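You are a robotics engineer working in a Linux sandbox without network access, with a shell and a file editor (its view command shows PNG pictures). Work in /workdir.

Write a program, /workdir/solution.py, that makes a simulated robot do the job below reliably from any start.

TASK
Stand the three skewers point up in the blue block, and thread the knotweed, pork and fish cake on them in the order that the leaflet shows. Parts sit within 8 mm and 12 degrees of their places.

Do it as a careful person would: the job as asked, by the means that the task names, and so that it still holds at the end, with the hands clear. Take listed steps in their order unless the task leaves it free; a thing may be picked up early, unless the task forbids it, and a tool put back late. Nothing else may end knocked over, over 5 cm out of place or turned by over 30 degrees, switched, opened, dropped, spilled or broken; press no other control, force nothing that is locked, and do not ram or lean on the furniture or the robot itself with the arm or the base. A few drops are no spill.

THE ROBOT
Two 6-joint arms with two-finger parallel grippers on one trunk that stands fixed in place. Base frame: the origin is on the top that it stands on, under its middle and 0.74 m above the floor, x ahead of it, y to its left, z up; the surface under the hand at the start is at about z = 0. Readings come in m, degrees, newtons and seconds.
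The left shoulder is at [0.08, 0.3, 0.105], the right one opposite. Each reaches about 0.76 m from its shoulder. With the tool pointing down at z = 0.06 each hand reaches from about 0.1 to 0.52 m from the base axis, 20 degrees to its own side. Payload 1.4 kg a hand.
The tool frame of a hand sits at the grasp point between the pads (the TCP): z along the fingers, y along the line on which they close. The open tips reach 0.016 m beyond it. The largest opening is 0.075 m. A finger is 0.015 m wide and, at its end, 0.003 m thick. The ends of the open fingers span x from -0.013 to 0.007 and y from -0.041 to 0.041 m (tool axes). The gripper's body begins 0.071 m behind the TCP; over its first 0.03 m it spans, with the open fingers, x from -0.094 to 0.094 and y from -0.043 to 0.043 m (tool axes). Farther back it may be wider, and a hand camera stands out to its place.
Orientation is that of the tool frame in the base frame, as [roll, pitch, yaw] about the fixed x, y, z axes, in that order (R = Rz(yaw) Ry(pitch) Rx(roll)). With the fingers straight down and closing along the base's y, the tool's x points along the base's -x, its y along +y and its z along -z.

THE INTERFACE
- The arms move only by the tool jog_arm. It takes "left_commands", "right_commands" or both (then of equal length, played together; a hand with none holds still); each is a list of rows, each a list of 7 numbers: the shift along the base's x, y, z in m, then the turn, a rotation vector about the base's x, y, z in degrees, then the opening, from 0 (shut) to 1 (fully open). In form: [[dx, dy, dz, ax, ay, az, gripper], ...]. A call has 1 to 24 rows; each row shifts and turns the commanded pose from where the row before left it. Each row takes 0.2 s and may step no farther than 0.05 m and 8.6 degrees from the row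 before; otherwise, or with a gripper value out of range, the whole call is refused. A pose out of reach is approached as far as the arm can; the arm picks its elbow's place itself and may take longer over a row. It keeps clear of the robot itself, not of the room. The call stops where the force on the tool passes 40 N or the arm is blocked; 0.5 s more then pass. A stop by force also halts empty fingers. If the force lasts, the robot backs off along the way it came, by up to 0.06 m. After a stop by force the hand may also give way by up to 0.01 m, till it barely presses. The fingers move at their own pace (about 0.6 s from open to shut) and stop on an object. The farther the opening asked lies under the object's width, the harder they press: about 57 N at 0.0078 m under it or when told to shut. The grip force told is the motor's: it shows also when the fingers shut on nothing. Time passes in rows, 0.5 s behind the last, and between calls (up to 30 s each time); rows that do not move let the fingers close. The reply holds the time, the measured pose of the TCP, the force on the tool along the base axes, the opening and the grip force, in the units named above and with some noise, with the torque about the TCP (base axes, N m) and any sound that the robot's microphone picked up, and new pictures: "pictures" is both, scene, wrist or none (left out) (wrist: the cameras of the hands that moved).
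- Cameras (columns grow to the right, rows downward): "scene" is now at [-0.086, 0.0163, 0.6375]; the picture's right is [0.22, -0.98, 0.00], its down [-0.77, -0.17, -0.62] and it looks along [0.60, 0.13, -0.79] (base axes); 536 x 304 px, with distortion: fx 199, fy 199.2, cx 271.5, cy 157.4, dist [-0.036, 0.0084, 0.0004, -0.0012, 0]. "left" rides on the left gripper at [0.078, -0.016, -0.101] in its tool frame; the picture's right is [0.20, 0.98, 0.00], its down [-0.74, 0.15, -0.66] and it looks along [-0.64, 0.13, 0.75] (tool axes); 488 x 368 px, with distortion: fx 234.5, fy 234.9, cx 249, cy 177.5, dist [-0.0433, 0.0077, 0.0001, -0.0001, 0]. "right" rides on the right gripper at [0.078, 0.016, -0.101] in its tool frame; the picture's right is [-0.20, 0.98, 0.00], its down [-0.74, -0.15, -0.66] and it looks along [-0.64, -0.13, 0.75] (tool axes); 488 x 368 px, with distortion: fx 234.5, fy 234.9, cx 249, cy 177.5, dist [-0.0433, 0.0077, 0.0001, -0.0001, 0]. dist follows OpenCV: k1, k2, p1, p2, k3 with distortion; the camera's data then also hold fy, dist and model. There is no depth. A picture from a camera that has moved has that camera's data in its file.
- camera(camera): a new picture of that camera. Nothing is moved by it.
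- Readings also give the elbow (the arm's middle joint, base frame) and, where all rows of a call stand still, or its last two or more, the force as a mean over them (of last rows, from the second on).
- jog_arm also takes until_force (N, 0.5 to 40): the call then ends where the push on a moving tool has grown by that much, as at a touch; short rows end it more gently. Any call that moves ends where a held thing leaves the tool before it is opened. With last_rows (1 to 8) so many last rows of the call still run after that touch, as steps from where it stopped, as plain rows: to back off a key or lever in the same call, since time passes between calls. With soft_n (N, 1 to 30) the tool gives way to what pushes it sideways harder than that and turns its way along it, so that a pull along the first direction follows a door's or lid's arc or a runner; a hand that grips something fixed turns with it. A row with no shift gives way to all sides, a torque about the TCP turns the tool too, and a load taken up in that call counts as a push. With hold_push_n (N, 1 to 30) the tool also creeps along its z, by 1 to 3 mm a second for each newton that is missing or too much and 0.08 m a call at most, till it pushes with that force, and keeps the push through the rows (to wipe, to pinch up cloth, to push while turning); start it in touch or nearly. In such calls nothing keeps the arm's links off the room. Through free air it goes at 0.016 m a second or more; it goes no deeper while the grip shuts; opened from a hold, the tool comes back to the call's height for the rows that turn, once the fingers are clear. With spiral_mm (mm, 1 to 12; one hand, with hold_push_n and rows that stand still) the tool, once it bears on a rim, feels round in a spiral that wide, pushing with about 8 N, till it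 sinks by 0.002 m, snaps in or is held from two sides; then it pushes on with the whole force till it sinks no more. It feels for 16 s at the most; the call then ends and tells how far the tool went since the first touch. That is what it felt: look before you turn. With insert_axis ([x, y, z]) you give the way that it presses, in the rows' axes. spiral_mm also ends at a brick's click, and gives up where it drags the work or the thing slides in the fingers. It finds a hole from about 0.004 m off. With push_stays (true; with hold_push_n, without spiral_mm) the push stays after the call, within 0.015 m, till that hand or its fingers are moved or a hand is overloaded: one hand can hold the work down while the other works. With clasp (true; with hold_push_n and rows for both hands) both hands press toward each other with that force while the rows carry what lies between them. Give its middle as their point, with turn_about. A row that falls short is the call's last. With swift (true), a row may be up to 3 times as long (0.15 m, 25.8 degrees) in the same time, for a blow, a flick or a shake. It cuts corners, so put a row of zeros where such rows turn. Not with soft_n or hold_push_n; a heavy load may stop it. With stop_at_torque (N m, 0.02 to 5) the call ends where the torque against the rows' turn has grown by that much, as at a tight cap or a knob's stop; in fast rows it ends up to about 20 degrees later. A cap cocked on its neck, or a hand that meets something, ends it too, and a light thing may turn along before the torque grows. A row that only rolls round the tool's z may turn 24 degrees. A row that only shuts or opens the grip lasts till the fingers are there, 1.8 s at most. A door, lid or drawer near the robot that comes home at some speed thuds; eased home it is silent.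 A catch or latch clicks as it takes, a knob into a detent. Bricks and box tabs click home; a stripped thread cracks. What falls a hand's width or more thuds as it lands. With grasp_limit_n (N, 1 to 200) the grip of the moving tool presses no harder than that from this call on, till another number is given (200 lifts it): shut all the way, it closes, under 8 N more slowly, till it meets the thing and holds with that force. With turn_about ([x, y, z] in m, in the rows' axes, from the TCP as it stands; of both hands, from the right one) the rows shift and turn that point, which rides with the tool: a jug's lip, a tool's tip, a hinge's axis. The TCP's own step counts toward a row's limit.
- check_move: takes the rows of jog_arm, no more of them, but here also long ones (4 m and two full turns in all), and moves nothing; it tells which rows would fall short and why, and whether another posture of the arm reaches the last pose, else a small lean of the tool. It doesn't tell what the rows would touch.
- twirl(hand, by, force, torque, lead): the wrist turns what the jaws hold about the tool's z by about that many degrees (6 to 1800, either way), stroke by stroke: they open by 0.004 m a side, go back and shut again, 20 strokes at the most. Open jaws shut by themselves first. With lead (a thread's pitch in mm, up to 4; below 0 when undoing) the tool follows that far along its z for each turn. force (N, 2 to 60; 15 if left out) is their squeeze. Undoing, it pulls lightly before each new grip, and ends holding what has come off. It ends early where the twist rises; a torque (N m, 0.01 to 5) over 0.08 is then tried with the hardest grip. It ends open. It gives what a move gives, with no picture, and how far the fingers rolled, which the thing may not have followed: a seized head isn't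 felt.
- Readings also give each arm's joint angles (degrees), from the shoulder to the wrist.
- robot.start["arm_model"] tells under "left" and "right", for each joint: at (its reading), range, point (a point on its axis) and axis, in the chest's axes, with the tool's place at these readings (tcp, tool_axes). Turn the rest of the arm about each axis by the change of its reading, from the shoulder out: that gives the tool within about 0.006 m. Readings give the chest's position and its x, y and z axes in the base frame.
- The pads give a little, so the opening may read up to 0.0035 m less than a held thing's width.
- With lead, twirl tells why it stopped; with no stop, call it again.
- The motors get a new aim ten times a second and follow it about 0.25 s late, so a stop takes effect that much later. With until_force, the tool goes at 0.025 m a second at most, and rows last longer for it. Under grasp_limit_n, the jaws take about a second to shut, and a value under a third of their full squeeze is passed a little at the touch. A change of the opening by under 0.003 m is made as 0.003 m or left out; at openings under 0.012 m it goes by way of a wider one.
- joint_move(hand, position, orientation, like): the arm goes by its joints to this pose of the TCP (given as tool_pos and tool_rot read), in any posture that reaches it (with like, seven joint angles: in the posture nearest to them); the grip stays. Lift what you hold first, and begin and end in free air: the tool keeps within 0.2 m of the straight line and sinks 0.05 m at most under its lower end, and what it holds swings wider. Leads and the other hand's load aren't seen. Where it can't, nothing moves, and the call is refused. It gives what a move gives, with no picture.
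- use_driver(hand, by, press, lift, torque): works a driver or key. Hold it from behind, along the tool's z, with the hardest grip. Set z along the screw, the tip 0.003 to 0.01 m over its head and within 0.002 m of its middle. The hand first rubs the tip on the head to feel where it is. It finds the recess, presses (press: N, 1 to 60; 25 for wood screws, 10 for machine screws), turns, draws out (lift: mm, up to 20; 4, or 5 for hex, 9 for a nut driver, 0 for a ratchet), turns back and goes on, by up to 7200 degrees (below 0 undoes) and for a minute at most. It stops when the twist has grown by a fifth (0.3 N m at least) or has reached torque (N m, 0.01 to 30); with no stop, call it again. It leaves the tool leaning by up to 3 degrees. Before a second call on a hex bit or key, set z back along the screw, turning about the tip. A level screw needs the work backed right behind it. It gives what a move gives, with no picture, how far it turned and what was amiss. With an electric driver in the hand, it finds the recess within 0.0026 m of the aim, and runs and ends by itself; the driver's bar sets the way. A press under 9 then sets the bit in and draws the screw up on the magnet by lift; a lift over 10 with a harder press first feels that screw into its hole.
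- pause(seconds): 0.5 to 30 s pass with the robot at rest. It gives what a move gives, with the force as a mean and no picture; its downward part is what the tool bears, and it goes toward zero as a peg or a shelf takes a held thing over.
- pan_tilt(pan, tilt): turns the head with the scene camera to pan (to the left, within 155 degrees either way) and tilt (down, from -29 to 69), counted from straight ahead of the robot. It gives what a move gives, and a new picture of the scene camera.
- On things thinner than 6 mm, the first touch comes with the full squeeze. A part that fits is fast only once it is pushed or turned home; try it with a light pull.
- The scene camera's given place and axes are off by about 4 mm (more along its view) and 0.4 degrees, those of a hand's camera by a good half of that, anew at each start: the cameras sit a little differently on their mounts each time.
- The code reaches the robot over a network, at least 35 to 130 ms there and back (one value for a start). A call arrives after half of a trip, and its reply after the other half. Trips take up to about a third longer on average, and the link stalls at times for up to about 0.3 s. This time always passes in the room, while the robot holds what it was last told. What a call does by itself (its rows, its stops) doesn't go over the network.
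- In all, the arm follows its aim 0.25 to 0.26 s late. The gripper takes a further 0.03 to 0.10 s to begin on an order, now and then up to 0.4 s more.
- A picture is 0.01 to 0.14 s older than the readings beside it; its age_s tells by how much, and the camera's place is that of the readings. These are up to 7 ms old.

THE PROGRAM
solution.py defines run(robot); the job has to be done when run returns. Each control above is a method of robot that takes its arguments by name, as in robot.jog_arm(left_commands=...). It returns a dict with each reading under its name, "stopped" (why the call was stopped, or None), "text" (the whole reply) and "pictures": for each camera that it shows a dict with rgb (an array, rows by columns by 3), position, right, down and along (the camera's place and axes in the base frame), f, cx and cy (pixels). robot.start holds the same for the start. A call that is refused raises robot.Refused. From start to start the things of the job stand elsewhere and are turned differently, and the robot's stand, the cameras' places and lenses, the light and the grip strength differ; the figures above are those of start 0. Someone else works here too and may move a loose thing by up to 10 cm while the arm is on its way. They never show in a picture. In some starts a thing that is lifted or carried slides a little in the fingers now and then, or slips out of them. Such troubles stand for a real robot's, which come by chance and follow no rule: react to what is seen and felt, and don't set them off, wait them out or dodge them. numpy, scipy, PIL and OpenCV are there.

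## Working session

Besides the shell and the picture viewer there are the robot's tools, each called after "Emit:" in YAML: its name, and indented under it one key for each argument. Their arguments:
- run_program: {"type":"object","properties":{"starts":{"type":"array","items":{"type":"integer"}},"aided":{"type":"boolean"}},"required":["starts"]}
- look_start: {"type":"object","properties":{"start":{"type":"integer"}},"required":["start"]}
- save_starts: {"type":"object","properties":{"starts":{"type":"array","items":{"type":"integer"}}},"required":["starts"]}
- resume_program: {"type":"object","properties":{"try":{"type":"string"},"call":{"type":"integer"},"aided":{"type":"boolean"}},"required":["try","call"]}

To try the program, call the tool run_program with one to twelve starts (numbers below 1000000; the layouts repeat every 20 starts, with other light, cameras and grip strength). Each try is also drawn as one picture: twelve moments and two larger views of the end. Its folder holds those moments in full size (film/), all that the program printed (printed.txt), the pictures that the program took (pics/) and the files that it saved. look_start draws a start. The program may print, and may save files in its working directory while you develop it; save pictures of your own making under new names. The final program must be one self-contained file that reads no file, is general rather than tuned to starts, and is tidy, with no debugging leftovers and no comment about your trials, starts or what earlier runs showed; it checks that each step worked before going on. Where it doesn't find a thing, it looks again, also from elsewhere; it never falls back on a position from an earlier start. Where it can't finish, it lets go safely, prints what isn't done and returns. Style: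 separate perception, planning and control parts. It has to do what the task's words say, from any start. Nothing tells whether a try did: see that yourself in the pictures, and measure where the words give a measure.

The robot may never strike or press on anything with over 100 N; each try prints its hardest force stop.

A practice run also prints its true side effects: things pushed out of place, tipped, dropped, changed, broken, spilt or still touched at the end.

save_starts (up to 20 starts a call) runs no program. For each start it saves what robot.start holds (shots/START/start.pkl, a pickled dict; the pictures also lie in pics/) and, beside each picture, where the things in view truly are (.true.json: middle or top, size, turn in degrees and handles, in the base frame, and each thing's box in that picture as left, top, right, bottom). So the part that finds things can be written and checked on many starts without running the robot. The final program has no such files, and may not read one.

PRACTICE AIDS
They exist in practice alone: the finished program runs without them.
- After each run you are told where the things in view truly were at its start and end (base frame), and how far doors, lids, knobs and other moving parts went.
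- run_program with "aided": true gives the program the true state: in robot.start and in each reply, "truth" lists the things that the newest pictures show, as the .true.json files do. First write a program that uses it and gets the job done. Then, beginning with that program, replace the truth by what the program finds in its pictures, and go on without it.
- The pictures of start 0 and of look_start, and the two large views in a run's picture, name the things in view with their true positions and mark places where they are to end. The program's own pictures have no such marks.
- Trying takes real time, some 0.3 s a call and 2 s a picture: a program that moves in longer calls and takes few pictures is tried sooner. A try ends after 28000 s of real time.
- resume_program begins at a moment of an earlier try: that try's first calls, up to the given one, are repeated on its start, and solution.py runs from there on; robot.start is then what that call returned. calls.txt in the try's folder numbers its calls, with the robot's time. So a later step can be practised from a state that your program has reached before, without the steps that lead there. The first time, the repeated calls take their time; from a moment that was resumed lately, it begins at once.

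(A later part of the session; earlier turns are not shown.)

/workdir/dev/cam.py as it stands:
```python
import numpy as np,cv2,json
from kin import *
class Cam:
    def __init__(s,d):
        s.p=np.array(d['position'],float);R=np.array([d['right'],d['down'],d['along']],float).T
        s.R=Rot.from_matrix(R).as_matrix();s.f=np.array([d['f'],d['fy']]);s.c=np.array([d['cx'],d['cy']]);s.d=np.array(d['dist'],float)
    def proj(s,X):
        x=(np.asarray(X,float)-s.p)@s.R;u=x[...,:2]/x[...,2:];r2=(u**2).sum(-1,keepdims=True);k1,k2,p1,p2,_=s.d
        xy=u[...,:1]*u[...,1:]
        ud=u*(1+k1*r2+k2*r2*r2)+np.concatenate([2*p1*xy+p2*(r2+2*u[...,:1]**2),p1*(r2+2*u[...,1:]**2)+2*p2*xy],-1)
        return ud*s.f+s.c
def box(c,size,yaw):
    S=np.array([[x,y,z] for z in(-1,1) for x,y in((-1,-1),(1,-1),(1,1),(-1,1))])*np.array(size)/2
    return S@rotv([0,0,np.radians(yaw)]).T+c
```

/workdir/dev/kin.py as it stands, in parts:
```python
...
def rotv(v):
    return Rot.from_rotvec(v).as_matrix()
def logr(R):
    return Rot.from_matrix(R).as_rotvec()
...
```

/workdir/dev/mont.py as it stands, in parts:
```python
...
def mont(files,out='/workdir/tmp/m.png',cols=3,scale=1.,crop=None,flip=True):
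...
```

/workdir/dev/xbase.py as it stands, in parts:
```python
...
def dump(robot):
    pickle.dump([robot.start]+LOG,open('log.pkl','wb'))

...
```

Emit:
run_program:
  starts: [0,3,12,14]
  aided: true

```text
start 0: the program ran to its end; ended at 107 s after 46 calls; force stops 0; side effects: none; picture: runs/005_start0/film.png
truly, at the start (base frame, m): blue skewer block middle [0.259, -0.026, 0.02], turned 24.0 degrees; bamboo skewer middle [0.28, 0.093, 0.081], turned -90.0 degrees; bamboo skewer middle [0.33, 0.092, 0.081], turned -90.0 degrees; bamboo skewer middle [0.38, 0.092, 0.081], turned -90.0 degrees; pork roll middle [0.283, -0.243, 0.012], turned -85.0 degrees; knotweed ring middle [0.267, 0.317, 0.013], turned -81.0 degrees; pork roll middle [0.288, -0.295, 0.012], turned -85.0 degrees; knotweed ring middle [0.275, 0.266, 0.013], turned -81.0 degrees; knotweed ring middle [0.284, 0.215, 0.013], turned -81.0 degrees; fish cake ring middle [0.347, -0.238, 0.012], turned -85.0 degrees; knotweed ring middle [0.33, 0.328, 0.013], turned -81.0 degrees; pork roll middle [0.302, -0.363, 0.012], turned 35.0 degrees; fish cake ring middle [0.375, -0.295, 0.012], turned -177.0 degrees; knotweed ring middle [0.338, 0.276, 0.013], turned -81.0 degrees; fish cake ring middle [0.334, -0.303, 0.012], turned 174.0 degrees; knotweed ring middle [0.309, 0.249, 0.01], turned 167.0 degrees
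truly, at the end (base frame, m): blue skewer block middle [0.259, -0.026, 0.02], turned 24.0 degrees; bamboo skewer middle [0.28, 0.093, 0.081], turned -90.0 degrees; bamboo skewer middle [0.33, 0.092, 0.081], turned -90.0 degrees; bamboo skewer middle [0.38, 0.092, 0.081], turned -90.0 degrees; pork roll middle [0.283, -0.243, 0.012], turned -85.0 degrees; knotweed ring middle [0.267, 0.317, 0.013], turned -81.0 degrees; pork roll middle [0.288, -0.295, 0.012], turned -85.0 degrees; knotweed ring middle [0.275, 0.266, 0.013], turned -81.0 degrees; knotweed ring middle [0.284, 0.215, 0.013], turned -81.0 degrees; fish cake ring middle [0.347, -0.238, 0.012], turned -85.0 degrees; knotweed ring middle [0.33, 0.328, 0.013], turned -81.0 degrees; pork roll middle [0.302, -0.363, 0.012], turned 35.0 degrees; fish cake ring middle [0.375, -0.295, 0.012], turned -177.0 degrees; knotweed ring middle [0.338, 0.276, 0.013], turned -81.0 degrees; fish cake ring middle [0.334, -0.303, 0.012], turned 174.0 degrees; knotweed ring middle [0.309, 0.249, 0.01], turned 167.0 degrees
 t 68.4 err [-1.4431 -1.8796  2.2144] [0.2474 0.6074 0.1377] None [0.2, -0.7, -0.2] [ 69.8   5.7   0.   91.1  66.  102.4 -11.6] 0.0222
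right t 70.0 err [ 0.2363 -0.4624  0.0592] [-0.1166 -0.302  -0.1085] None [-1.9, 0.0, -0.6] [ 47.   13.9   0.   95.9  55.   73.4 -46.1] 0.0222
right t 74.0 err [ 0.0004  1.5311 -4.5529] [-0.2244  0.1173  0.5001] None [0.2, -0.1, -0.5] [48.8 -3.2  0.  93.3 77.6 97.7 77. ] 0.0222
right t 77.0 err [-0.6619  0.7265  3.9272] [0.6241 0.2899 0.0696] None [-0.4, 0.5, 1.2] [ 70.8  -4.    0.  116.8  36.8 116.5  14.2] 0.0222
right t 79.0 err [ 0.3197 -2.2341 -3.6312] [-0.3656 -0.1096 -0.2689] None [0.7, 0.7, -0.5] [ 19.8 -32.6   0.  122.9  65.6  52.9 -27. ] 0.0222
right t 80.4 err [0.2586 0.7933 1.7311] [ 0.4076 -0.4438  0.3947] None [-1.4, -0.1, 0.0] [ 41.6 -20.2   0.  105.7  69.4  82.7  -3.8] 0.0222
right t 82.2 err [-0.7387 -0.5006  0.2469] [-0.2741  0.5384  0.0061] None [-0.9, -2.0, -0.3] [ 50.7   3.4   0.  102.1  59.5  89.   28.3] 0.0222
right t 84.6 err [1.4985 1.6804 0.6879] [ 0.1288  0.312  -0.0602] None [1.1, 3.0, 2.7] [ 66.5 -12.6   0.  111.3  49.5 109.  -18.1] 0.0222
right t 86.9 err [-1.56   -0.5894 -0.305 ] [-0.3711 -0.6011 -0.0306] None [-2.0, -2.8, -3.4] [46.9 -0.6  0.  82.5 80.5 94.4 16.1] 0.0222
right t 88.5 err [ 1.0933 -0.1196 -0.0507] [-0.0054  0.5058  0.0259] None [2.1, 0.3, 0.3] [ 44.9 -23.    0.  126.1  40.3  79.5   7.9] 0.0222
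right t 90.2 err [-2.9804 -0.1502 -1.3331] [-0.0266 -0.1121  0.0007] None [-2.0, -0.5, -0.7] [ 41.1   0.5   0.  109.   49.   67.3 -19.1] 0.0222
right t 92.6 err [2.3329 0.7417 0.7367] [-0.1334  0.0364 -0.0059] None [-0.6, -0.5, -0.5] [ 34.3 -19.8   0.  108.2  64.2  62.9 -83.6] 0.0222
right t 96.2 err [1.4168 1.7365 1.7116] [ 0.2294 -0.7285  0.6037] None [-0.2, 1.1, 0.8] [ 31.6 -14.8   0.  111.5  63.5  78.8  17.3] 0.0222
right t 98.0 err [ 0.5837 -0.5919  0.0107] [ 0.5278  0.3566 -0.2765] None [0.8, -1.0, 0.1] [ 87.9 -30.3   0.  131.4  52.  126.3  65.8] 0.0222
right t 100.6 err [-2.1839 -1.4248 -1.1171] [-0.3542 -0.5151 -0.2137] None [-0.3, -0.8, -0.3] [ 41.2   5.9   0.   96.7  63.3  73.  -29.9] 0.0222
right t 102.2 err [ 0.6777  0.1317 -0.2728] [0.593  0.1023 0.3145] None [-0.5, -0.7, 0.3] [51.8 16.3  0.  85.9 74.6 91.2  1.5] 0.0222
right t 104.0 err [ 0.2 -0.5 -0.9] [-0.4418  0.5673 -0.3576] None [0.4, 3.1, 3.1] [51.2 -7.   0.  86.1 66.6 90.   0.3] 0.0222
right t 107.3 err [ 0.   3.  -0.4] [ 0.2181  0.4582 -0.6496] None [1.2, 1.0, -1.1] [-41.1 -29.5   0.  100.7  79.4  87.5  -4.7] 0.0222

start 3: the program ran to its end; ended at 134 s after 61 calls; force stops 0; side effects: none; picture: runs/005_start3/film.png
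truly, at the start (base frame, m): blue skewer block middle [0.261, 0.009, 0.02], turned -14.0 degrees; bamboo skewer middle [0.236, 0.212, 0.081], turned -93.0 degrees; bamboo skewer middle [0.286, 0.209, 0.081], turned -93.0 degrees; bamboo skewer middle [0.336, 0.207, 0.081], turned -93.0 degrees; pork roll middle [0.228, -0.148, 0.012], turned -90.0 degrees; pork roll middle [0.228, -0.2, 0.012], turned -90.0 degrees; knotweed ring middle [0.228, 0.365, 0.013], turned -90.0 degrees; knotweed ring middle [0.228, 0.313, 0.013], turned -90.0 degrees; fish cake ring middle [0.292, -0.148, 0.012], turned -90.0 degrees; knotweed ring middle [0.292, 0.417, 0.013], turned -90.0 degrees; pork roll middle [0.228, -0.252, 0.012], turned -90.0 degrees; fish cake ring middle [0.292, -0.2, 0.012], turned -90.0 degrees; knotweed ring middle [0.292, 0.365, 0.013], turned -90.0 degrees; fish cake ring middle [0.267, -0.251, 0.012], turned 89.0 degrees; knotweed ring middle [0.314, 0.313, 0.01], turned 83.0 degrees; skewer holder middle [0.289, 0.209, 0.013], turned -93.0 degrees
truly, at the end (base frame, m): blue skewer block middle [0.261, 0.009, 0.02], turned -14.0 degrees; bamboo skewer middle [0.236, 0.212, 0.081], turned -93.0 degrees; bamboo skewer middle [0.286, 0.209, 0.081], turned -93.0 degrees; bamboo skewer middle [0.336, 0.207, 0.081], turned -93.0 degrees; pork roll middle [0.228, -0.148, 0.012], turned -90.0 degrees; knotweed ring middle [0.228, 0.417, 0.013], turned -90.0 degrees; pork roll middle [0.228, -0.2, 0.012], turned -90.0 degrees; knotweed ring middle [0.228, 0.365, 0.013], turned -90.0 degrees; knotweed ring middle [0.228, 0.313, 0.013], turned -90.0 degrees; fish cake ring middle [0.292, -0.148, 0.012], turned -90.0 degrees; knotweed ring middle [0.292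, 0.417, 0.013], turned -90.0 degrees; pork roll middle [0.228, -0.252, 0.012], turned -90.0 degrees; fish cake ring middle [0.292, -0.2, 0.012], turned -90.0 degrees; knotweed ring middle [0.292, 0.365, 0.013], turned -90.0 degrees; fish cake ring middle [0.267, -0.251, 0.012], turned 89.0 degrees; knotweed ring middle [0.314, 0.313, 0.01], turned 83.0 degrees
 93.4 err [ 0.3717 -1.5329 -1.1727] [-0.5382 -0.103   0.1264] None [0.1, 0.1, -0.1] [ 54.8   9.2   0.   97.3  62.5 100.2  98.4] 0.0228
right t 97.5 err [-0.1199 -0.1176  2.4398] [-0.0966  0.0004 -0.4333] None [-0.5, 0.2, -0.7] [ 57.4 -18.8   0.  103.8  61.5  94.9 -29.8] 0.0228
right t 100.1 err [-0.2543 -1.9336  0.0847] [0.1223 0.034  0.2937] None [0.5, -1.5, -1.5] [ 66.6  -8.3   0.   86.   81.8 109.   48.1] 0.0228
right t 103.1 err [-0.75    1.8128  2.4614] [ 0.4492  0.1146 -0.3089] None [-0.3, 0.7, 0.8] [ 71.5  -9.    0.  119.1  28.8 104.9 -37. ] 0.0228
right t 105.0 err [-0.1654 -0.8416 -2.7745] [-0.3755 -0.0713  0.2702] None [-0.1, -0.5, -0.3] [ 47.  -23.2   0.  117.2  52.   87.6 -16. ] 0.0228
right t 106.4 err [-0.2144 -1.4136 -0.2681] [ 0.0992 -0.0419  0.3413] None [-0.6, -0.9, -0.7] [ 59.3  -9.4   0.  110.   48.5  93.1  -2.8] 0.0228
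right t 108.0 err [0.798  4.0882 2.4665] [0.5702 0.012  0.0025] None [-0.2, 0.6, 0.8] [ 55.8 -36.7   0.  123.3  54.9  97.7  -4.5] 0.0228
right t 110.8 err [ 1.652  -2.7049 -0.0386] [-0.1649  0.5985  0.3199] None [0.3, 0.2, 0.4] [ 55.  -23.    0.  139.6  25.5 100.1  71.5] 0.0228
right t 114.4 err [-1.4707  0.8463 -0.1427] [ 0.6848  0.24   -0.1879] None [0.2, 0.3, -0.1] [ 63.6  17.3   0.   78.   68.   98.4 -24.8] 0.0228
right t 116.0 err [ 0.0981  0.3502 -1.0774] [-0.3848 -0.1128 -0.2129] None [0.1, 0.4, 1.6] [ 61.  -31.5   0.  123.6  43.7  91.1 -44.4] 0.0228
right t 117.6 err [-0.2963  1.1993  1.7818] [ 0.2524 -0.5872  0.6036] None [-0.5, -0.3, -0.1] [ 58.1 -30.9   0.  126.7  46.7  99.2 -24.6] 0.0228
right t 121.6 err [-0.1686 -0.9308 -1.1988] [ 0.6127 -0.0122  0.041 ] None [-1.5, -0.4, 0.2] [44.  12.2  0.  96.3 65.8 93.4 86.6] 0.0228
right t 124.5 err [ 0.5965  0.6262 -2.0774] [-0.7176  0.1442 -0.4275] None [0.0, 0.5, -0.8] [38.7  0.4  0.  87.3 72.1 79.7 -3.1] 0.0228
right t 125.9 err [-0.6394 -0.2443  3.3562] [0.7897 0.0011 0.2517] None [0.8, 1.1, 1.3] [52.4  4.4  0.  91.6 66.9 88.9  2. ] 0.0228
right t 127.3 err [-0.2799 -1.3244 -1.8738] [-0.0666  0.1868  0.0914] None [-1.0, -1.6, -1.6] [52.6 18.5  0.  71.7 76.8 97.4 21.3] 0.0228
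right t 128.7 err [1.6777 0.0513 1.0319] [-0.155  -0.2693 -0.2074] None [-1.0, -2.0, -1.3] [54.4 38.4  0.  56.5 84.2 90.5 27.1] 0.0228
right t 130.5 err [ 0.7 -0.5 -4.2] [-0.5536  0.0651 -0.2629] None [0.0, -0.2, -1.4] [57.1 10.6  0.  68.7 66.1 90.3  0.1] 0.0228
right t 134.2 err [-2.1  2.2  2.1] [ 0.0846 -0.1811  0.2002] None [1.4, 0.6, 1.1] [-42.7 -29.9   0.  100.4  79.6  85.9  -6.8] 0.0228

start 12: the program ran to its end; ended at 140 s after 61 calls; force stops 0; side effects: none; picture: runs/005_start12/film.png
truly, at the start (base frame, m): blue skewer block middle [0.271, -0.018, 0.02], turned -54.0 degrees; bamboo skewer middle [0.225, 0.162, 0.081], turned -100.0 degrees; bamboo skewer middle [0.275, 0.153, 0.081], turned -100.0 degrees; bamboo skewer middle [0.324, 0.144, 0.081], turned -100.0 degrees; pork roll middle [0.228, -0.198, 0.012], turned -90.0 degrees; knotweed ring middle [0.228, 0.367, 0.013], turned -90.0 degrees; pork roll middle [0.228, -0.25, 0.012], turned -90.0 degrees; knotweed ring middle [0.228, 0.315, 0.013], turned -90.0 degrees; knotweed ring middle [0.228, 0.263, 0.013], turned -90.0 degrees; fish cake ring middle [0.292, -0.198, 0.012], turned -90.0 degrees; knotweed ring middle [0.292, 0.367, 0.013], turned -90.0 degrees; pork roll middle [0.228, -0.302, 0.012], turned -90.0 degrees; fish cake ring middle [0.292, -0.25, 0.012], turned -90.0 degrees; knotweed ring middle [0.292, 0.315, 0.013], turned -90.0 degrees; fish cake ring middle [0.294, -0.315, 0.012], turned -14.0 degrees; knotweed ring middle [0.292, 0.263, 0.013], turned -90.0 degrees
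truly, at the end (base frame, m): blue skewer block middle [0.271, -0.018, 0.02], turned -54.0 degrees; bamboo skewer middle [0.225, 0.162, 0.081], turned -100.0 degrees; bamboo skewer middle [0.275, 0.153, 0.081], turned -100.0 degrees; bamboo skewer middle [0.324, 0.144, 0.081], turned -100.0 degrees; pork roll middle [0.228, -0.198, 0.012], turned -90.0 degrees; knotweed ring middle [0.228, 0.367, 0.013], turned -90.0 degrees; pork roll middle [0.228, -0.25, 0.012], turned -90.0 degrees; knotweed ring middle [0.228, 0.315, 0.013], turned -90.0 degrees; knotweed ring middle [0.228, 0.263, 0.013], turned -90.0 degrees; fish cake ring middle [0.292, -0.198, 0.012], turned -90.0 degrees; knotweed ring middle [0.292, 0.367, 0.013], turned -90.0 degrees; pork roll middle [0.228, -0.302, 0.012], turned -90.0 degrees; fish cake ring middle [0.292, -0.25, 0.012], turned -90.0 degrees; knotweed ring middle [0.292, 0.315, 0.013], turned -90.0 degrees; fish cake ring middle [0.294, -0.315, 0.012], turned -14.0 degrees; knotweed ring middle [0.292, 0.263, 0.013], turned -90.0 degrees
55] [ 0.2014 -0.0446 -0.2706] None [0.9, -0.2, -0.4] [ 59.6 -14.3   0.  112.6  57.8 101.2  43.1] 0.0223
right t 93.7 err [-0.4757  1.8303 -0.0395] [-0.0872 -0.1447  0.075 ] None [-0.1, 0.1, -0.5] [ 59.8 -22.8   0.  100.7  66.3  93.6 -46.3] 0.0223
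right t 96.5 err [-0.6736 -1.7255 -0.1399] [-0.0571 -0.2985  0.1569] None [-0.9, -0.5, -0.6] [49.9  3.6  0.  79.  81.5 93.1 18.3] 0.0223
right t 98.9 err [ 1.147   0.5149 -1.1542] [ 0.0772  0.6194 -0.6794] None [-0.2, -2.2, -1.1] [ 69.1  -3.4   0.  111.3  43.3 113.4 -23.3] 0.0223
right t 103.1 err [-1.3283  1.6671  1.7273] [-0.7561 -0.1446  0.7372] None [0.3, 0.7, -0.6] [ 52.8   4.8   0.  101.5  62.7 100.3  98.2] 0.0223
right t 107.1 err [ 2.2801 -0.2176 -1.2602] [-0.0827  0.2756 -0.4886] None [-0.6, 0.8, -0.3] [ 53.5 -22.7   0.  107.   62.4  94.7 -29.7] 0.0223
right t 108.8 err [ 0.45   -2.2872  2.9614] [0.3339 0.4428 0.0409] None [0.8, 0.2, 0.1] [ 69.5 -14.9   0.  123.3  30.7 104.6 -36.9] 0.0223
right t 110.8 err [-1.4654  2.1584 -3.9745] [-0.4499 -0.3844  0.217 ] None [0.2, 0.6, -1.2] [ 43.9 -27.3   0.  119.7  53.3  88.5 -15.1] 0.0223
right t 112.2 err [-0.4144 -3.1136  1.3319] [-0.2891  0.2821 -0.1629] None [1.1, -1.0, -0.4] [ 56.5 -14.2   0.  113.2  50.6  93.3  -2.3] 0.0223
right t 113.8 err [0.998  1.9882 1.8665] [ 0.6033 -0.3488 -0.1354] None [-1.0, 0.2, 0.7] [ 51.5 -41.6   0.  125.   57.9  98.5  -3.8] 0.0223
right t 116.7 err [ 0.352   0.8951 -2.6386] [ 0.1165 -0.1062  0.5537] None [-0.5, -0.2, 0.0] [ 52.9 -28.7   0.  143.6  26.7 100.9  71.7] 0.0223
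right t 120.2 err [ 0.0293 -0.9537  1.0573] [ 0.3702 -0.1621 -0.5031] None [-0.8, -1.5, -0.6] [ 61.5  12.2   0.   84.3  67.   98.9 -24.4] 0.0223
right t 121.8 err [-0.2019  0.8502  0.3226] [-0.3286  0.0282 -0.068 ] None [0.3, 1.6, 2.5] [ 58.4 -36.1   0.  125.1  46.9  91.6 -43.8] 0.0223
right t 126.4 err [-1.9686 -2.4308  0.5012] [ 0.0445 -0.1759  0.6468] None [-1.1, -0.8, -0.5] [ 40.8   7.7   0.  101.2  65.7  93.8  85.9] 0.0223
right t 129.4 err [ 1.8965  0.8262 -2.6774] [-0.2387  0.0511 -0.3385] None [-0.3, 0.6, -0.8] [34.2 -3.6  0.  91.3 71.8 79.1 -3.6] 0.0223
right t 132.8 err [-0.8422 -4.2928  2.8718] [-0.0425  0.5908 -0.3988] None [-2.7, -4.1, -1.1] [ 62.3  20.    0.   87.9  64.   86.6 -76.2] 0.0223
right t 135.5 err [-1.   5.  -3.8] [-0.5983 -0.0103  0.2409] None [-0.2, 0.4, -2.0] [58.1  8.8  0.  70.8 65.9 90.5  0.2] 0.0223
right t 139.5 err [ 0.9 -1.1  1.4] [-0.2431 -0.1959 -0.1502] None [2.5, 1.3, 0.7] [-42.5 -29.3   0.  100.4  78.8  86.4  -6.4] 0.0223

start 14: the program ran to its end; ended at 124 s after 61 calls; force stops 0; side effects: none; picture: runs/005_start14/film.png
truly, at the start (base frame, m): blue skewer block middle [0.235, 0.076, 0.02], turned 34.0 degrees; bamboo skewer middle [0.214, 0.212, 0.081], turned -86.0 degrees; bamboo skewer middle [0.264, 0.216, 0.081], turned -86.0 degrees; bamboo skewer middle [0.314, 0.22, 0.081], turned -86.0 degrees; pork roll middle [0.228, -0.148, 0.012], turned -90.0 degrees; pork roll middle [0.228, -0.2, 0.012], turned -90.0 degrees; knotweed ring middle [0.228, 0.365, 0.013], turned -90.0 degrees; knotweed ring middle [0.228, 0.313, 0.013], turned -90.0 degrees; fish cake ring middle [0.292, -0.148, 0.012], turned -90.0 degrees; knotweed ring middle [0.292, 0.417, 0.013], turned -90.0 degrees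; pork roll middle [0.228, -0.252, 0.012], turned -90.0 degrees; fish cake ring middle [0.292, -0.2, 0.012], turned -90.0 degrees; knotweed ring middle [0.296, 0.378, 0.01], turned 115.0 degrees; fish cake ring middle [0.292, -0.252, 0.012], turned -90.0 degrees; knotweed ring middle [0.28, 0.311, 0.01], turned 127.0 degrees; skewer holder middle [0.266, 0.216, 0.013], turned -86.0 degrees
truly, at the end (base frame, m): blue skewer block middle [0.235, 0.076, 0.02], turned 34.0 degrees; bamboo skewer middle [0.214, 0.212, 0.081], turned -86.0 degrees; bamboo skewer middle [0.264, 0.216, 0.081], turned -86.0 degrees; bamboo skewer middle [0.314, 0.22, 0.081], turned -86.0 degrees; pork roll middle [0.228, -0.148, 0.012], turned -90.0 degrees; knotweed ring middle [0.228, 0.417, 0.013], turned -90.0 degrees; pork roll middle [0.228, -0.2, 0.012], turned -90.0 degrees; knotweed ring middle [0.228, 0.365, 0.013], turned -90.0 degrees; knotweed ring middle [0.228, 0.313, 0.013], turned -90.0 degrees; fish cake ring middle [0.292, -0.148, 0.012], turned -90.0 degrees; knotweed ring middle [0.292, 0.417, 0.013], turned -90.0 degrees; pork roll middle [0.228, -0.252, 0.012], turned -90.0 degrees; fish cake ring middle [0.292, -0.2, 0.012], turned -90.0 degrees; knotweed ring middle [0.296, 0.378, 0.01], turned 115.0 degrees; fish cake ring middle [0.292, -0.252, 0.012], turned -90.0 degrees; knotweed ring middle [0.28, 0.311, 0.01], turned 127.0 degrees
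 err [-0.2392 -1.7851 -0.4555] [-0.2351  0.0622 -0.135 ] None [2.2, 2.3, 1.7] [ 65.2  -3.2   0.  112.   37.8  98.5  24.1] 0.0229
right t 85.9 err [ 0.2859  1.5469 -0.4837] [ 0.0164 -0.01    0.3487] None [1.3, -0.4, -1.3] [ 75.7 -13.7   0.  107.5  54.4 115.4  37.8] 0.0229
right t 87.9 err [-0.7604  0.7525  2.1645] [ 0.8192 -0.3582 -0.2094] None [-0.8, -2.8, -1.1] [ 72.3  29.5   0.   65.7  67.8 102.6   4. ] 0.0229
right t 89.5 err [-0.0006 -0.364  -3.1249] [-0.5229  0.07    0.3913] None [0.7, 0.4, 0.1] [50.5 21.2  0.  81.8 63.6 73.4 -6.8] 0.0229
right t 91.2 err [-0.6303  0.2968  1.4594] [0.3227 0.4704 0.1173] None [0.6, 0.9, 0.2] [ 59.   -3.9   0.  108.9  39.8  93.   23.8] 0.0229
right t 92.8 err [-1.0185 -1.1003 -0.2448] [-0.215  -0.4834 -0.0326] None [-1.4, -1.1, -0.8] [48.2 23.4  0.  68.5 75.8 74.6  6.1] 0.0229
right t 94.2 err [-0.2668  2.2385 -1.7266] [-0.0491  0.6045 -0.1024] None [-1.1, -3.6, -2.3] [61.2 20.3  0.  73.8 62.1 91.9  3.9] 0.0229
right t 96.8 err [ 1.8326 -0.5929  3.6126] [-0.465  -0.2336  0.2725] None [-0.2, -0.5, -2.2] [ 72.6  -9.1   0.  105.5  59.1 102.3  77.5] 0.0229
right t 98.9 err [-0.7836 -1.4393 -0.6816] [ 0.0716 -0.0577 -0.426 ] None [-0.3, 0.5, 0.5] [ 54.4 -23.8   0.  119.2  43.2  72.6  20.4] 0.0229
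right t 102.1 err [-0.2039  0.3643 -0.1233] [-0.1451  0.2297 -0.1035] None [-1.1, -5.1, -2.1] [ 71.6  26.1   0.   79.4  57.8  88.1 -60.3] 0.0229
right t 105.9 err [ 0.8645  0.8218 -2.901 ] [-0.3378  0.1444  0.4069] None [0.1, 0.3, -0.3] [54.5 19.3  0.  70.  78.6 90.3 39.2] 0.0229
right t 108.3 err [ 0.0713 -0.6886  1.3662] [ 0.1381  0.5421 -0.4015] None [0.4, -0.9, 0.1] [62.4 12.9  0.  72.5 77.9 94.4 -8.9] 0.0229
right t 110.9 err [-0.5303  0.8818  2.3632] [ 0.6197 -0.1616  0.1336] None [2.2, 3.4, 2.4] [ 46.7  -3.    0.  100.3  59.6  62.  -88.8] 0.0229
right t 112.6 err [ 0.1516 -0.9485 -0.3974] [0.0928 0.2878 0.2862] None [-0.6, -1.4, -0.4] [ 74.4  15.1   0.   77.1  72.2  91.4 -37.4] 0.0229
right t 115.8 err [-1.5984  0.2198 -1.0445] [-0.0036  0.5464  0.3622] None [0.4, 1.9, 1.0] [ 67.    4.3   0.   95.7  56.4 100.3  42.3] 0.0229
right t 119.0 err [ 0.0243  0.3303 -1.7395] [ 0.331  -0.0336 -0.1914] None [-0.2, -0.5, -0.7] [ 66.8  -7.9   0.   90.8  60.9  91.7 -48.5] 0.0229
right t 121.0 err [-0.3 -1.1  0.9] [-0.0403 -0.0713  0.1431] None [-0.8, -2.3, -3.6] [60.3 -2.8  0.  82.2 65.6 90.  -0.2] 0.0229
right t 124.4 err [-0.2  0.9  0.6] [ 0.257   0.0633 -0.4003] None [-0.7, 0.8, -0.8] [-42.2 -29.4   0.  100.5  79.3  86.4  -5.9] 0.0229
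```

```bash
cd /workdir/runs; ls; ls 00[5-8]*/pics/*.png | wc -l
```

```text
002_start1
003_start0
004_start8
005_start0
005_start12
005_start14
005_start3
209
```

```bash
cd /workdir/runs; python3 /workdir/dev/mont.py $(for s in 0 3 12 14; do ls 005_start$s/pics/*left.png 005_start$s/pics/*right.png | sed -n '4p;12p;22p;30p;34p'; done) -c 5 -s 0.8
```

```text
(no output)
```

View /workdir/tmp/m.png

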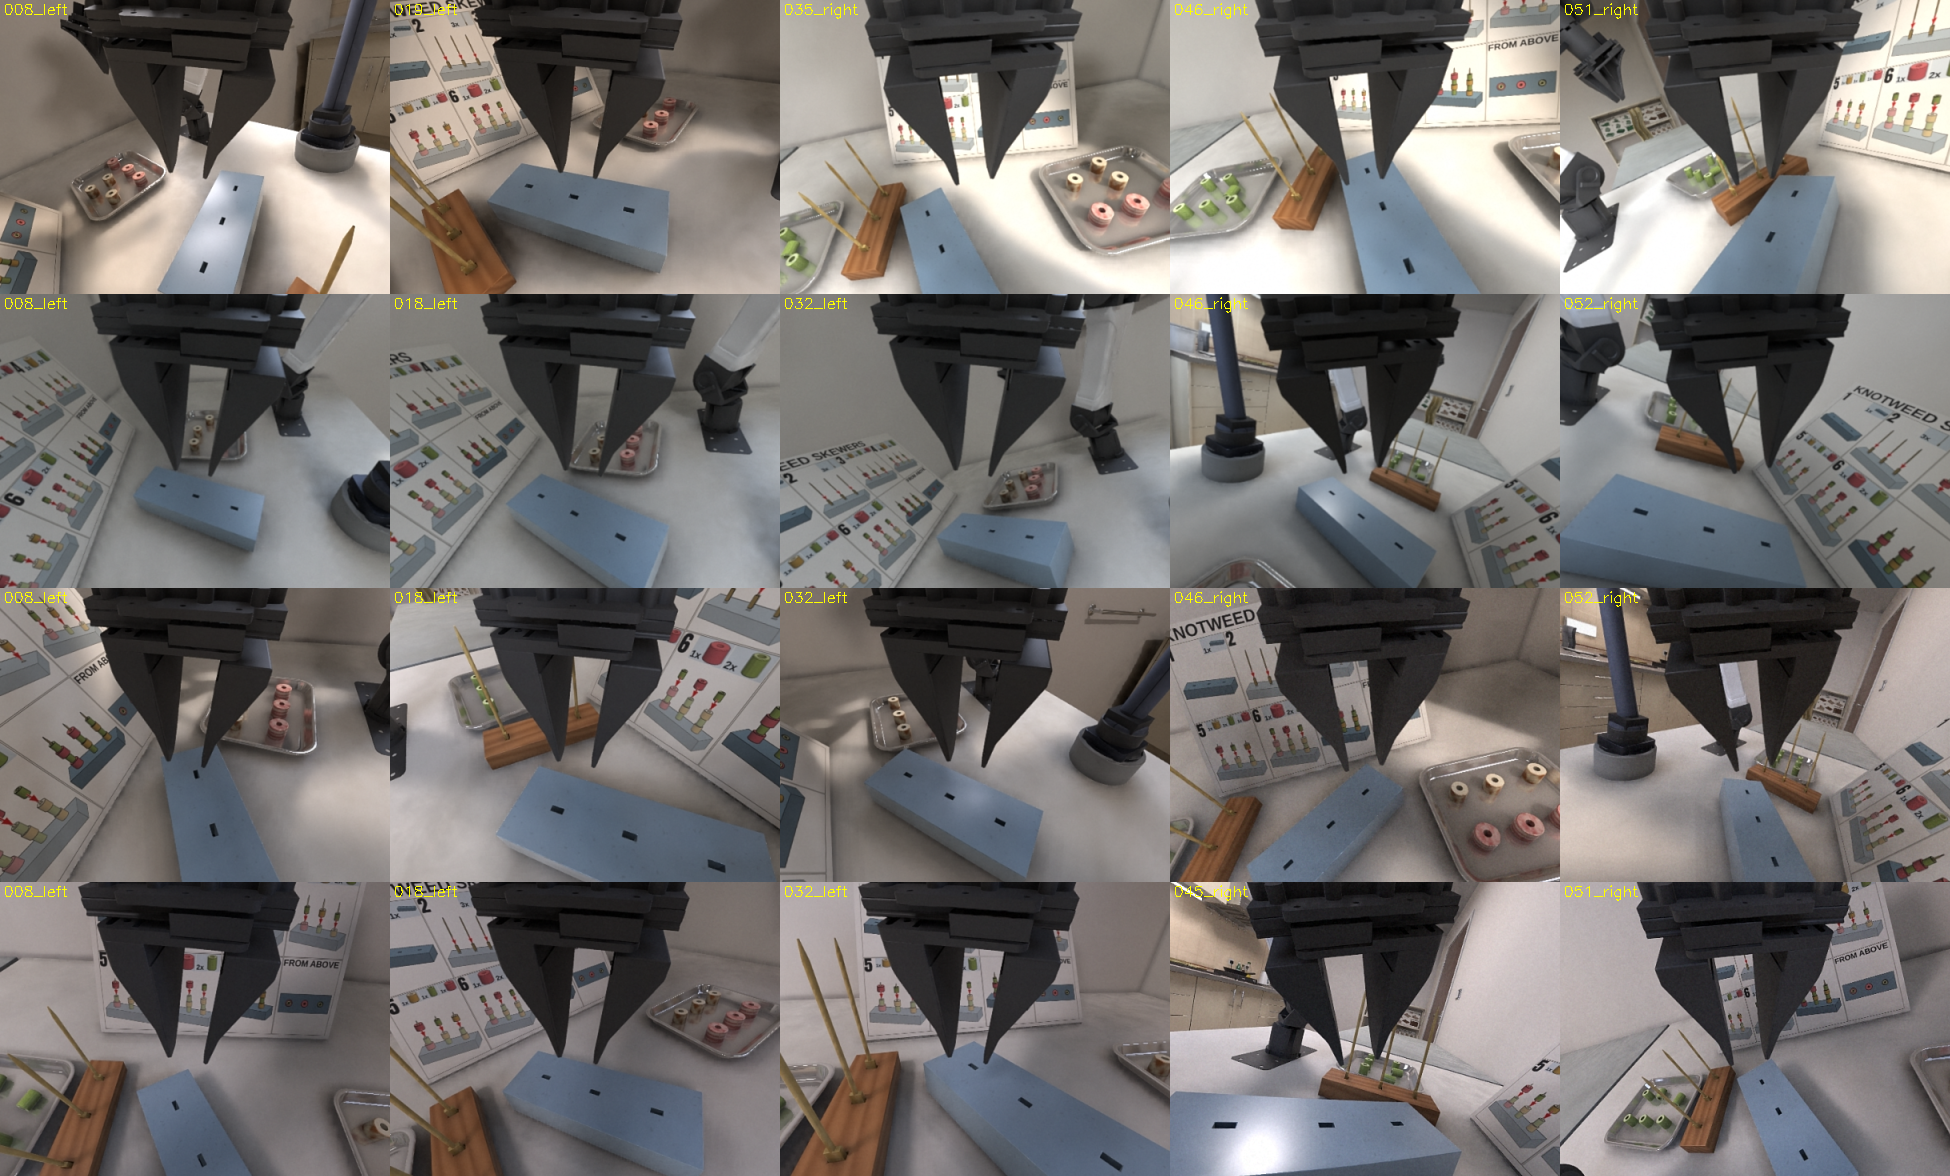

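```bash
cd /workdir/dev; cat > boxfit.py <<'EOF'
import numpy as np,cv2,copy
from cam import *
from scipy.ndimage import map_coordinates
def sample(img,uv):
    uv=np.asarray(uv,np.float32);sh=uv.shape[:-1];f=uv.reshape(-1,2)
    pad=(-len(f))%1000;f=np.r_[f,np.zeros((pad,2),np.float32)].reshape(-1,1000,2)
    o=cv2.remap(img,f[...,0],f[...,1],cv2.INTER_LINEAR,borderMode=cv2.BORDER_REPLICATE)
    o=o.reshape(-1,*img.shape[2:]);return o[:len(o)-pad].reshape(*sh,*img.shape[2:])
def ramp(x,a,b): return np.clip((x-a)/(b-a),0,1)
class Img:
    def __init__(s,rgb):
        s.rgb=rgb.astype(np.float32);b=cv2.GaussianBlur(s.rgb,(0,0),0.8);L=np.log(b+6)
        s.lum=b.mean(2)
        u=L[...,0]-L[...,2];v=L[...,1]-(L[...,0]+L[...,2])/2
        m=(s.lum>70)&(b.max(2)<245)&(np.abs(u-0.08)<0.33)&(np.abs(v)<0.12)
        s.white=(np.median(u[m]),np.median(v[m]))
        s.u=u-s.white[0];s.v=v-s.white[1]
        s.blue=(ramp(-s.u,0.12,0.3)*ramp(s.lum,35,55)).astype(np.float32)
        s.wood=(ramp(s.u,0.35,0.6)*ramp(-s.v,-0.12,-0.03)).astype(np.float32)
        g=((s.lum<75)&(np.hypot(s.u+0.08,s.v)<0.22)).astype(np.uint8)
        g=cv2.morphologyEx(g,cv2.MORPH_OPEN,np.ones((3,3)))
        n,lab=cv2.connectedComponents(g);s.hand=cv2.dilate((lab==lab[-10,250]).astype(np.uint8),np.ones((5,5))).astype(np.float32)
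        s.hand[:125]=0
def body(pose,X): return X@rotv([0,0,pose[2]]).T+[pose[0],pose[1],0]
def box_edges(size,pose,cam,step=0.005):
    a,b,h=size[0]/2,size[1]/2,size[2]
    c=(cam.p-[pose[0],pose[1],0])@rotv([0,0,pose[2]])
    C=np.array([[a,-b],[a,b],[-a,b],[-a,-b]]);vis=[c[0]>a+.01,c[1]>b+.01,c[0]<-a-.01,c[1]<-b-.01];hid=[c[0]<a,c[1]<b,c[0]>-a,c[1]>-b]
    E=[]
    for i in range(4):
        p,q=C[i],C[(i+1)%4]
        if vis[i] or hid[i]: E.append(([*p,h],[*q,h],0 if hid[i] else 1))
        if vis[i]: E.append(([*p,0],[*q,0],2))
        if (vis[i] and hid[i-1]) or (hid[i] and vis[i-1]): E.append(([*p,0.008],[*p,h],0))
        elif vis[i] and vis[i-1]: E.append(([*p,0.008],[*p,h],1))
    X=[];D=[];K=[]
    for p,q,k in E:
        p=np.array(p);q=np.array(q);L=np.linalg.norm(q-p);n=max(2,int(L/step))
        for t in np.linspace(.003,L-.003,n): X.append(p+(q-p)*t/L);D.append((q-p)/L);K.append(k)
    return np.array(X),np.array(D),np.array(K)
def visible(cam,W,uv,sh,m=4):
    x=(W-cam.p)@cam.R
    return (x[:,2]>0.02)&(np.hypot(x[:,0],x[:,1])<1.6*x[:,2])&(uv[:,0]>m)&(uv[:,1]>m)&(uv[:,0]<sh[1]-1-m)&(uv[:,1]<sh[0]-1-m)
def edge_frame(cam,size,pose):
    X,D,K=box_edges(size,pose,cam);W=body(pose,X);uv=cam.proj(W)
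    t=cam.proj(body(pose,X+D*1e-4))-uv;t/=np.linalg.norm(t,axis=1)[:,None];n=np.c_[-t[:,1],t[:,0]]
    c=cam.proj(body(pose,X+1e-4*([0,0,size[2]/2]-X)))
    n*=np.sign(((uv-c)*n).sum(1))[:,None]
    return X,W,K,uv,n,t
def moved(cam,d):
    c=copy.copy(cam);c.R=cam.R@rotv(d[:3]);c.p=cam.p+cam.R@d[3:];return c
def coarse(im,cam,boxes,span=0.13):
    g=np.arange(-span,span+1e-6,0.008);best=(-1e9,None)
    for roll in np.arange(-0.09,0.091,0.03):
        c=moved(cam,np.array([0,0,roll,0,0,0]));S=np.zeros((len(g),len(g)))
        a,b=np.meshgrid(g,g)
        Rs=Rot.from_rotvec(np.c_[a.ravel(),b.ravel(),0*a.ravel()]).as_matrix()
        tot=np.zeros(len(Rs))
        for size,pose,key in boxes:
            X,W,K,uv,n,t=edge_frame(c,size,pose);k=(K!=1)&visible(c,W,uv,im.lum.shape,-40)
            if not k.any(): continue
            x=np.einsum('ij,kjl->kil',(W[k]-c.p)@c.R,Rs);q=c.proj(x@c.R.T+c.p)
            like=getattr(im,key)
            for d in(2.5,7): tot+=((sample(like,q-d*n[k])-sample(like,q+d*n[k]))*(1-sample(im.hand,q))).sum(1)
        i=tot.argmax()
        if tot[i]>best[0]: best=(tot[i],moved(c,np.array([a.ravel()[i],b.ravel()[i],0,0,0,0])))
    return best[1]
def measure(im,cam,size,pose,key,R):
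    X,W,K,uv,n,t=edge_frame(cam,size,pose)
    k=visible(cam,W,uv,im.lum.shape)&(sample(im.hand,uv)<0.1)
    if R>3: k&=K!=1
    else: k&=K!=2
    X,K,uv,n,t=X[k],K[k],uv[k],n[k],t[k]
    if not len(X): return X,n,uv,K*1.,K
    s=np.arange(-R-1.5,R+1.51,0.5);P=uv[:,None]+s[None,:,None]*n[:,None];like=getattr(im,key)
    if R>3:
        pr=sample(like,P);g=pr[:,:-4]-pr[:,4:];lo=0.25
    else:
        pr=sum(sample(im.rgb,P+d*t[:,None]) for d in(-1.5,-.75,0,.75,1.5))/5
        dd=pr[:,1:-3]-pr[:,3:-1];m=pr[:,:4].mean(1)-pr[:,-4:].mean(1);m/=np.linalg.norm(m,axis=1)[:,None]+1e-6
        g=np.einsum('ijk,ik->ij',dd,m);lo=7
    i=np.clip(g.argmax(1),1,g.shape[1]-2);r=np.arange(len(g));a,b,c=g[r,i-1],g[r,i],g[r,i+1]
    off=s[2:-2][i]+0.5*np.clip(0.5*(a-c)/np.minimum(a-2*b+c,-1e-6),-1,1)
    u=uv+off[:,None]*n
    ok=(b>lo)&(b>=a)&(b>=c)&(sample(like,u-3*n)>0.4)
    ok&=np.where(K==1,sample(like,u+3*n)>0.3,True)
    w=np.minimum(b/(4*lo),1)*np.where(K==2,0.5,1)
    return X[ok],n[ok],u[ok],w[ok],K[ok]
def slots(im,cam,pose,pitch=0.06):
    out=[]
    for k in(-1,0,1):
        X=np.array([k*pitch,0,0.04]);a,b=np.meshgrid(np.arange(-12,12.1,.5),np.arange(-9,9.1,.5))
        G=X+np.stack([a,b,0*a],-1)/1000;uv=cam.proj(body(pose,G))
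        if not visible(cam,body(pose,G).reshape(-1,3),uv.reshape(-1,2),im.lum.shape,0).all() or sample(im.hand,uv).max()>0: continue
        I=sample(im.rgb,uv).mean(2);bg=np.median(I);d=ramp(1-I/bg,0.12,0.5)
        if d[[0,-1]].max()>0.3 or d[:,[0,-1]].max()>0.3 or d.sum()<80: continue
        c=np.array([(a*d).sum(),(b*d).sum(),0])/d.sum()
        out.append((X,cam.proj(body(pose,X+c/1000)),c,np.sqrt(12*np.array([(d*(a-c[0])**2).sum(),(d*(b-c[1])**2).sum()])/d.sum())))
    return out
def track(im,cam0,boxes):
    cam=coarse(im,cam0,boxes)
    for R in(10,6,4,2.5,2,2):
        M=[measure(im,cam,*b,R) for b in boxes]
        W=np.concatenate([body(b[1],m[0]) for b,m in zip(boxes,M)]);n,u,w=[np.concatenate([m[k] for m in M]) for k in(1,2,3)]
        if len(W)<10: return None
        for it in range(4):
            f=lambda c:((c.proj(W)-u)*n).sum(1)
            r=f(cam);Jm=np.array([(f(moved(cam,e*1e-6))-r)/1e-6 for e in np.eye(6)]).T
            ww=w/(1+(r/(R/4))**2)/(R/4)**2
            x=np.r_[logr(cam0.R.T@cam.R),cam.R.T@(cam.p-cam0.p)];Pr=np.diag([1/.06**2]*3+[1/.006**2]*3)
            cam=moved(cam,-np.linalg.solve(Jm.T@(Jm*ww[:,None])+Pr,Jm.T@(ww*r)+Pr@x))
    return cam,M,f(cam)
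EOF
cat > a1.py <<'EOF'
from boxfit import *
from mont import mont
import pickle,sys
np.set_printoptions(precision=2,suppress=True,linewidth=200)
BS=(0.2,0.072,0.04);HS=(0.16,0.05,0.026)
ims=[];SL=[]
for st in(0,3,12,14):
    L=pickle.load(open(f'../runs/005_start{st}/log.pkl','rb'));T=L[0]['truth']
    b=[t for t in T if 'block' in t['name']][0];sk=[t for t in T if t['name']=='bamboo skewer']
    y=np.radians(sk[1]['yaw']+90);c=np.array(sk[1]['centre'][:2])+0.0025*np.array([np.cos(y),np.sin(y)])
    boxes=[(BS,np.array([*b['centre'][:2],np.radians(b['yaw'])]),'blue'),(HS,np.array([*c,y]),'wood')]
    out=[]
    for i,r in enumerate(L[1:]):
        for side,pic in r.get('pictures',{}).items():
            if side=='scene': continue
            im=Img(pic['rgb']);c0=Cam(pic);t=track(im,c0,boxes)
            if t is None: print('fail');continue
            cam,M,res=t;S=slots(im,cam,boxes[0][1]);SL+=[(s[0][0],*s[2][:2],*s[3]) for s in S]
            out.append(dict(side=side,q=np.array(r[side+'_joint angles']),p=np.array(r[side+'_tool_pos']),rot=r[side+'_tool_rot'],c0=c0,cam=cam,M=M,S=S,res=res,prev=np.array(L[i][side+'_joint angles']) if side+'_joint angles' in L[i] else None,force=r[side+'_wrist_force']))
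            if len(out)%9==3:
                v=cv2.resize(pic['rgb'][...,::-1],None,fx=1,fy=1).copy()
                for m in M:
                    for u in m[2]: cv2.circle(v,tuple(np.int32(u+.5)),1,(0,0,255),-1)
                ims.append(v[::-1,::-1]);print(st,side,len(res),np.median(np.abs(res)).round(2),np.degrees(logr(cam.R@c0.R.T)),(cam.p-c0.p)*1000)
    pickle.dump((out,boxes,L[0]['arm_model'],L[0]['chest position']),open(f'../tmp/views{st}.pkl','wb'))
SL=np.array(SL)
for k in(-.06,0,.06): print(k,np.median(SL[np.isclose(SL[:,0],k)],0),SL[np.isclose(SL[:,0],k)].std(0))
mont(ims[:20],cols=5,scale=0.8)
EOF
time python3 a1.py
```

```text
0 left 103 0.08 [ 2.28 -0.08 -1.6 ] [ 1.03  0.07 -7.55]
0 right 135 0.12 [ 4.39 -1.43 -1.96] [-22.46  17.13  -4.48]
0 right 156 0.18 [ 3.17 -3.88 -2.33] [-11.73  15.5   -6.32]
0 right 144 0.15 [ 3.7  -3.34 -2.17] [-15.11  17.84  -6.41]
3 left 75 0.13 [ 2.37 -1.85  1.6 ] [ 6.86 -1.83 -3.87]
3 left 101 0.09 [ 2.65 -2.33  1.68] [0.74 1.67 3.04]
3 left 139 0.16 [ 2.29 -2.05  1.55] [  4.19   0.66 -10.39]
3 right 176 0.11 [-0.97 -0.17 -1.92] [-6.03 -5.13 -2.19]
3 right 128 0.14 [-0.48 -0.91 -1.85] [-1.19  1.22 -6.68]
3 right 52 0.07 [-0.9  -1.19 -1.54] [-1.22  1.93 -4.79]
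12 left 151 0.13 [3.7  3.78 0.96] [ 6.86 10.11  0.64]
12 left 125 0.13 [4.41 3.33 1.04] [ 8.81 14.61 -1.85]
12 left 106 0.12 [4.61 2.88 1.08] [10.27 11.71  3.68]
12 right 170 0.16 [ 0.44  1.42 -2.23] [-5.48  2.34 -2.3 ]
12 right 154 0.17 [ 0.51  1.07 -1.98] [-3.81  3.98 -1.64]
12 right 119 0.19 [ 0.21  1.37 -2.3 ] [-6.8  -1.82 -3.46]
14 left 133 0.29 [1.16 0.19 1.13] [ 6.16  1.06 -6.44]
14 left 139 0.15 [0.43 1.27 0.41] [ 2.45  1.43 -7.59]
14 left 133 0.15 [ 0.44 -0.17  1.11] [ 6.52  1.96 -5.42]
14 right 114 0.23 [ 0.13 -1.11  3.75] [ 0.41 11.48 -3.81]
14 right 129 0.21 [-0.23 -0.48  4.05] [ 3.88  3.06 -3.64]
14 right 138 0.17 [ 0.41 -1.13  3.55] [ 3.3   2.3  -2.91]
-0.06 [-0.06 -2.16  0.06 11.11  5.28] [0.   0.96 0.46 0.36 0.29]
0 [ 0.   -0.   -0.1  11.01  5.31] [0.   0.88 0.43 0.32 0.19]
0.06 [ 0.06  2.05 -0.32 10.93  5.25] [0.   0.58 0.46 0.39 0.22]
real	0m39.779s
user	0m41.338s
sys	0m2.469s
```

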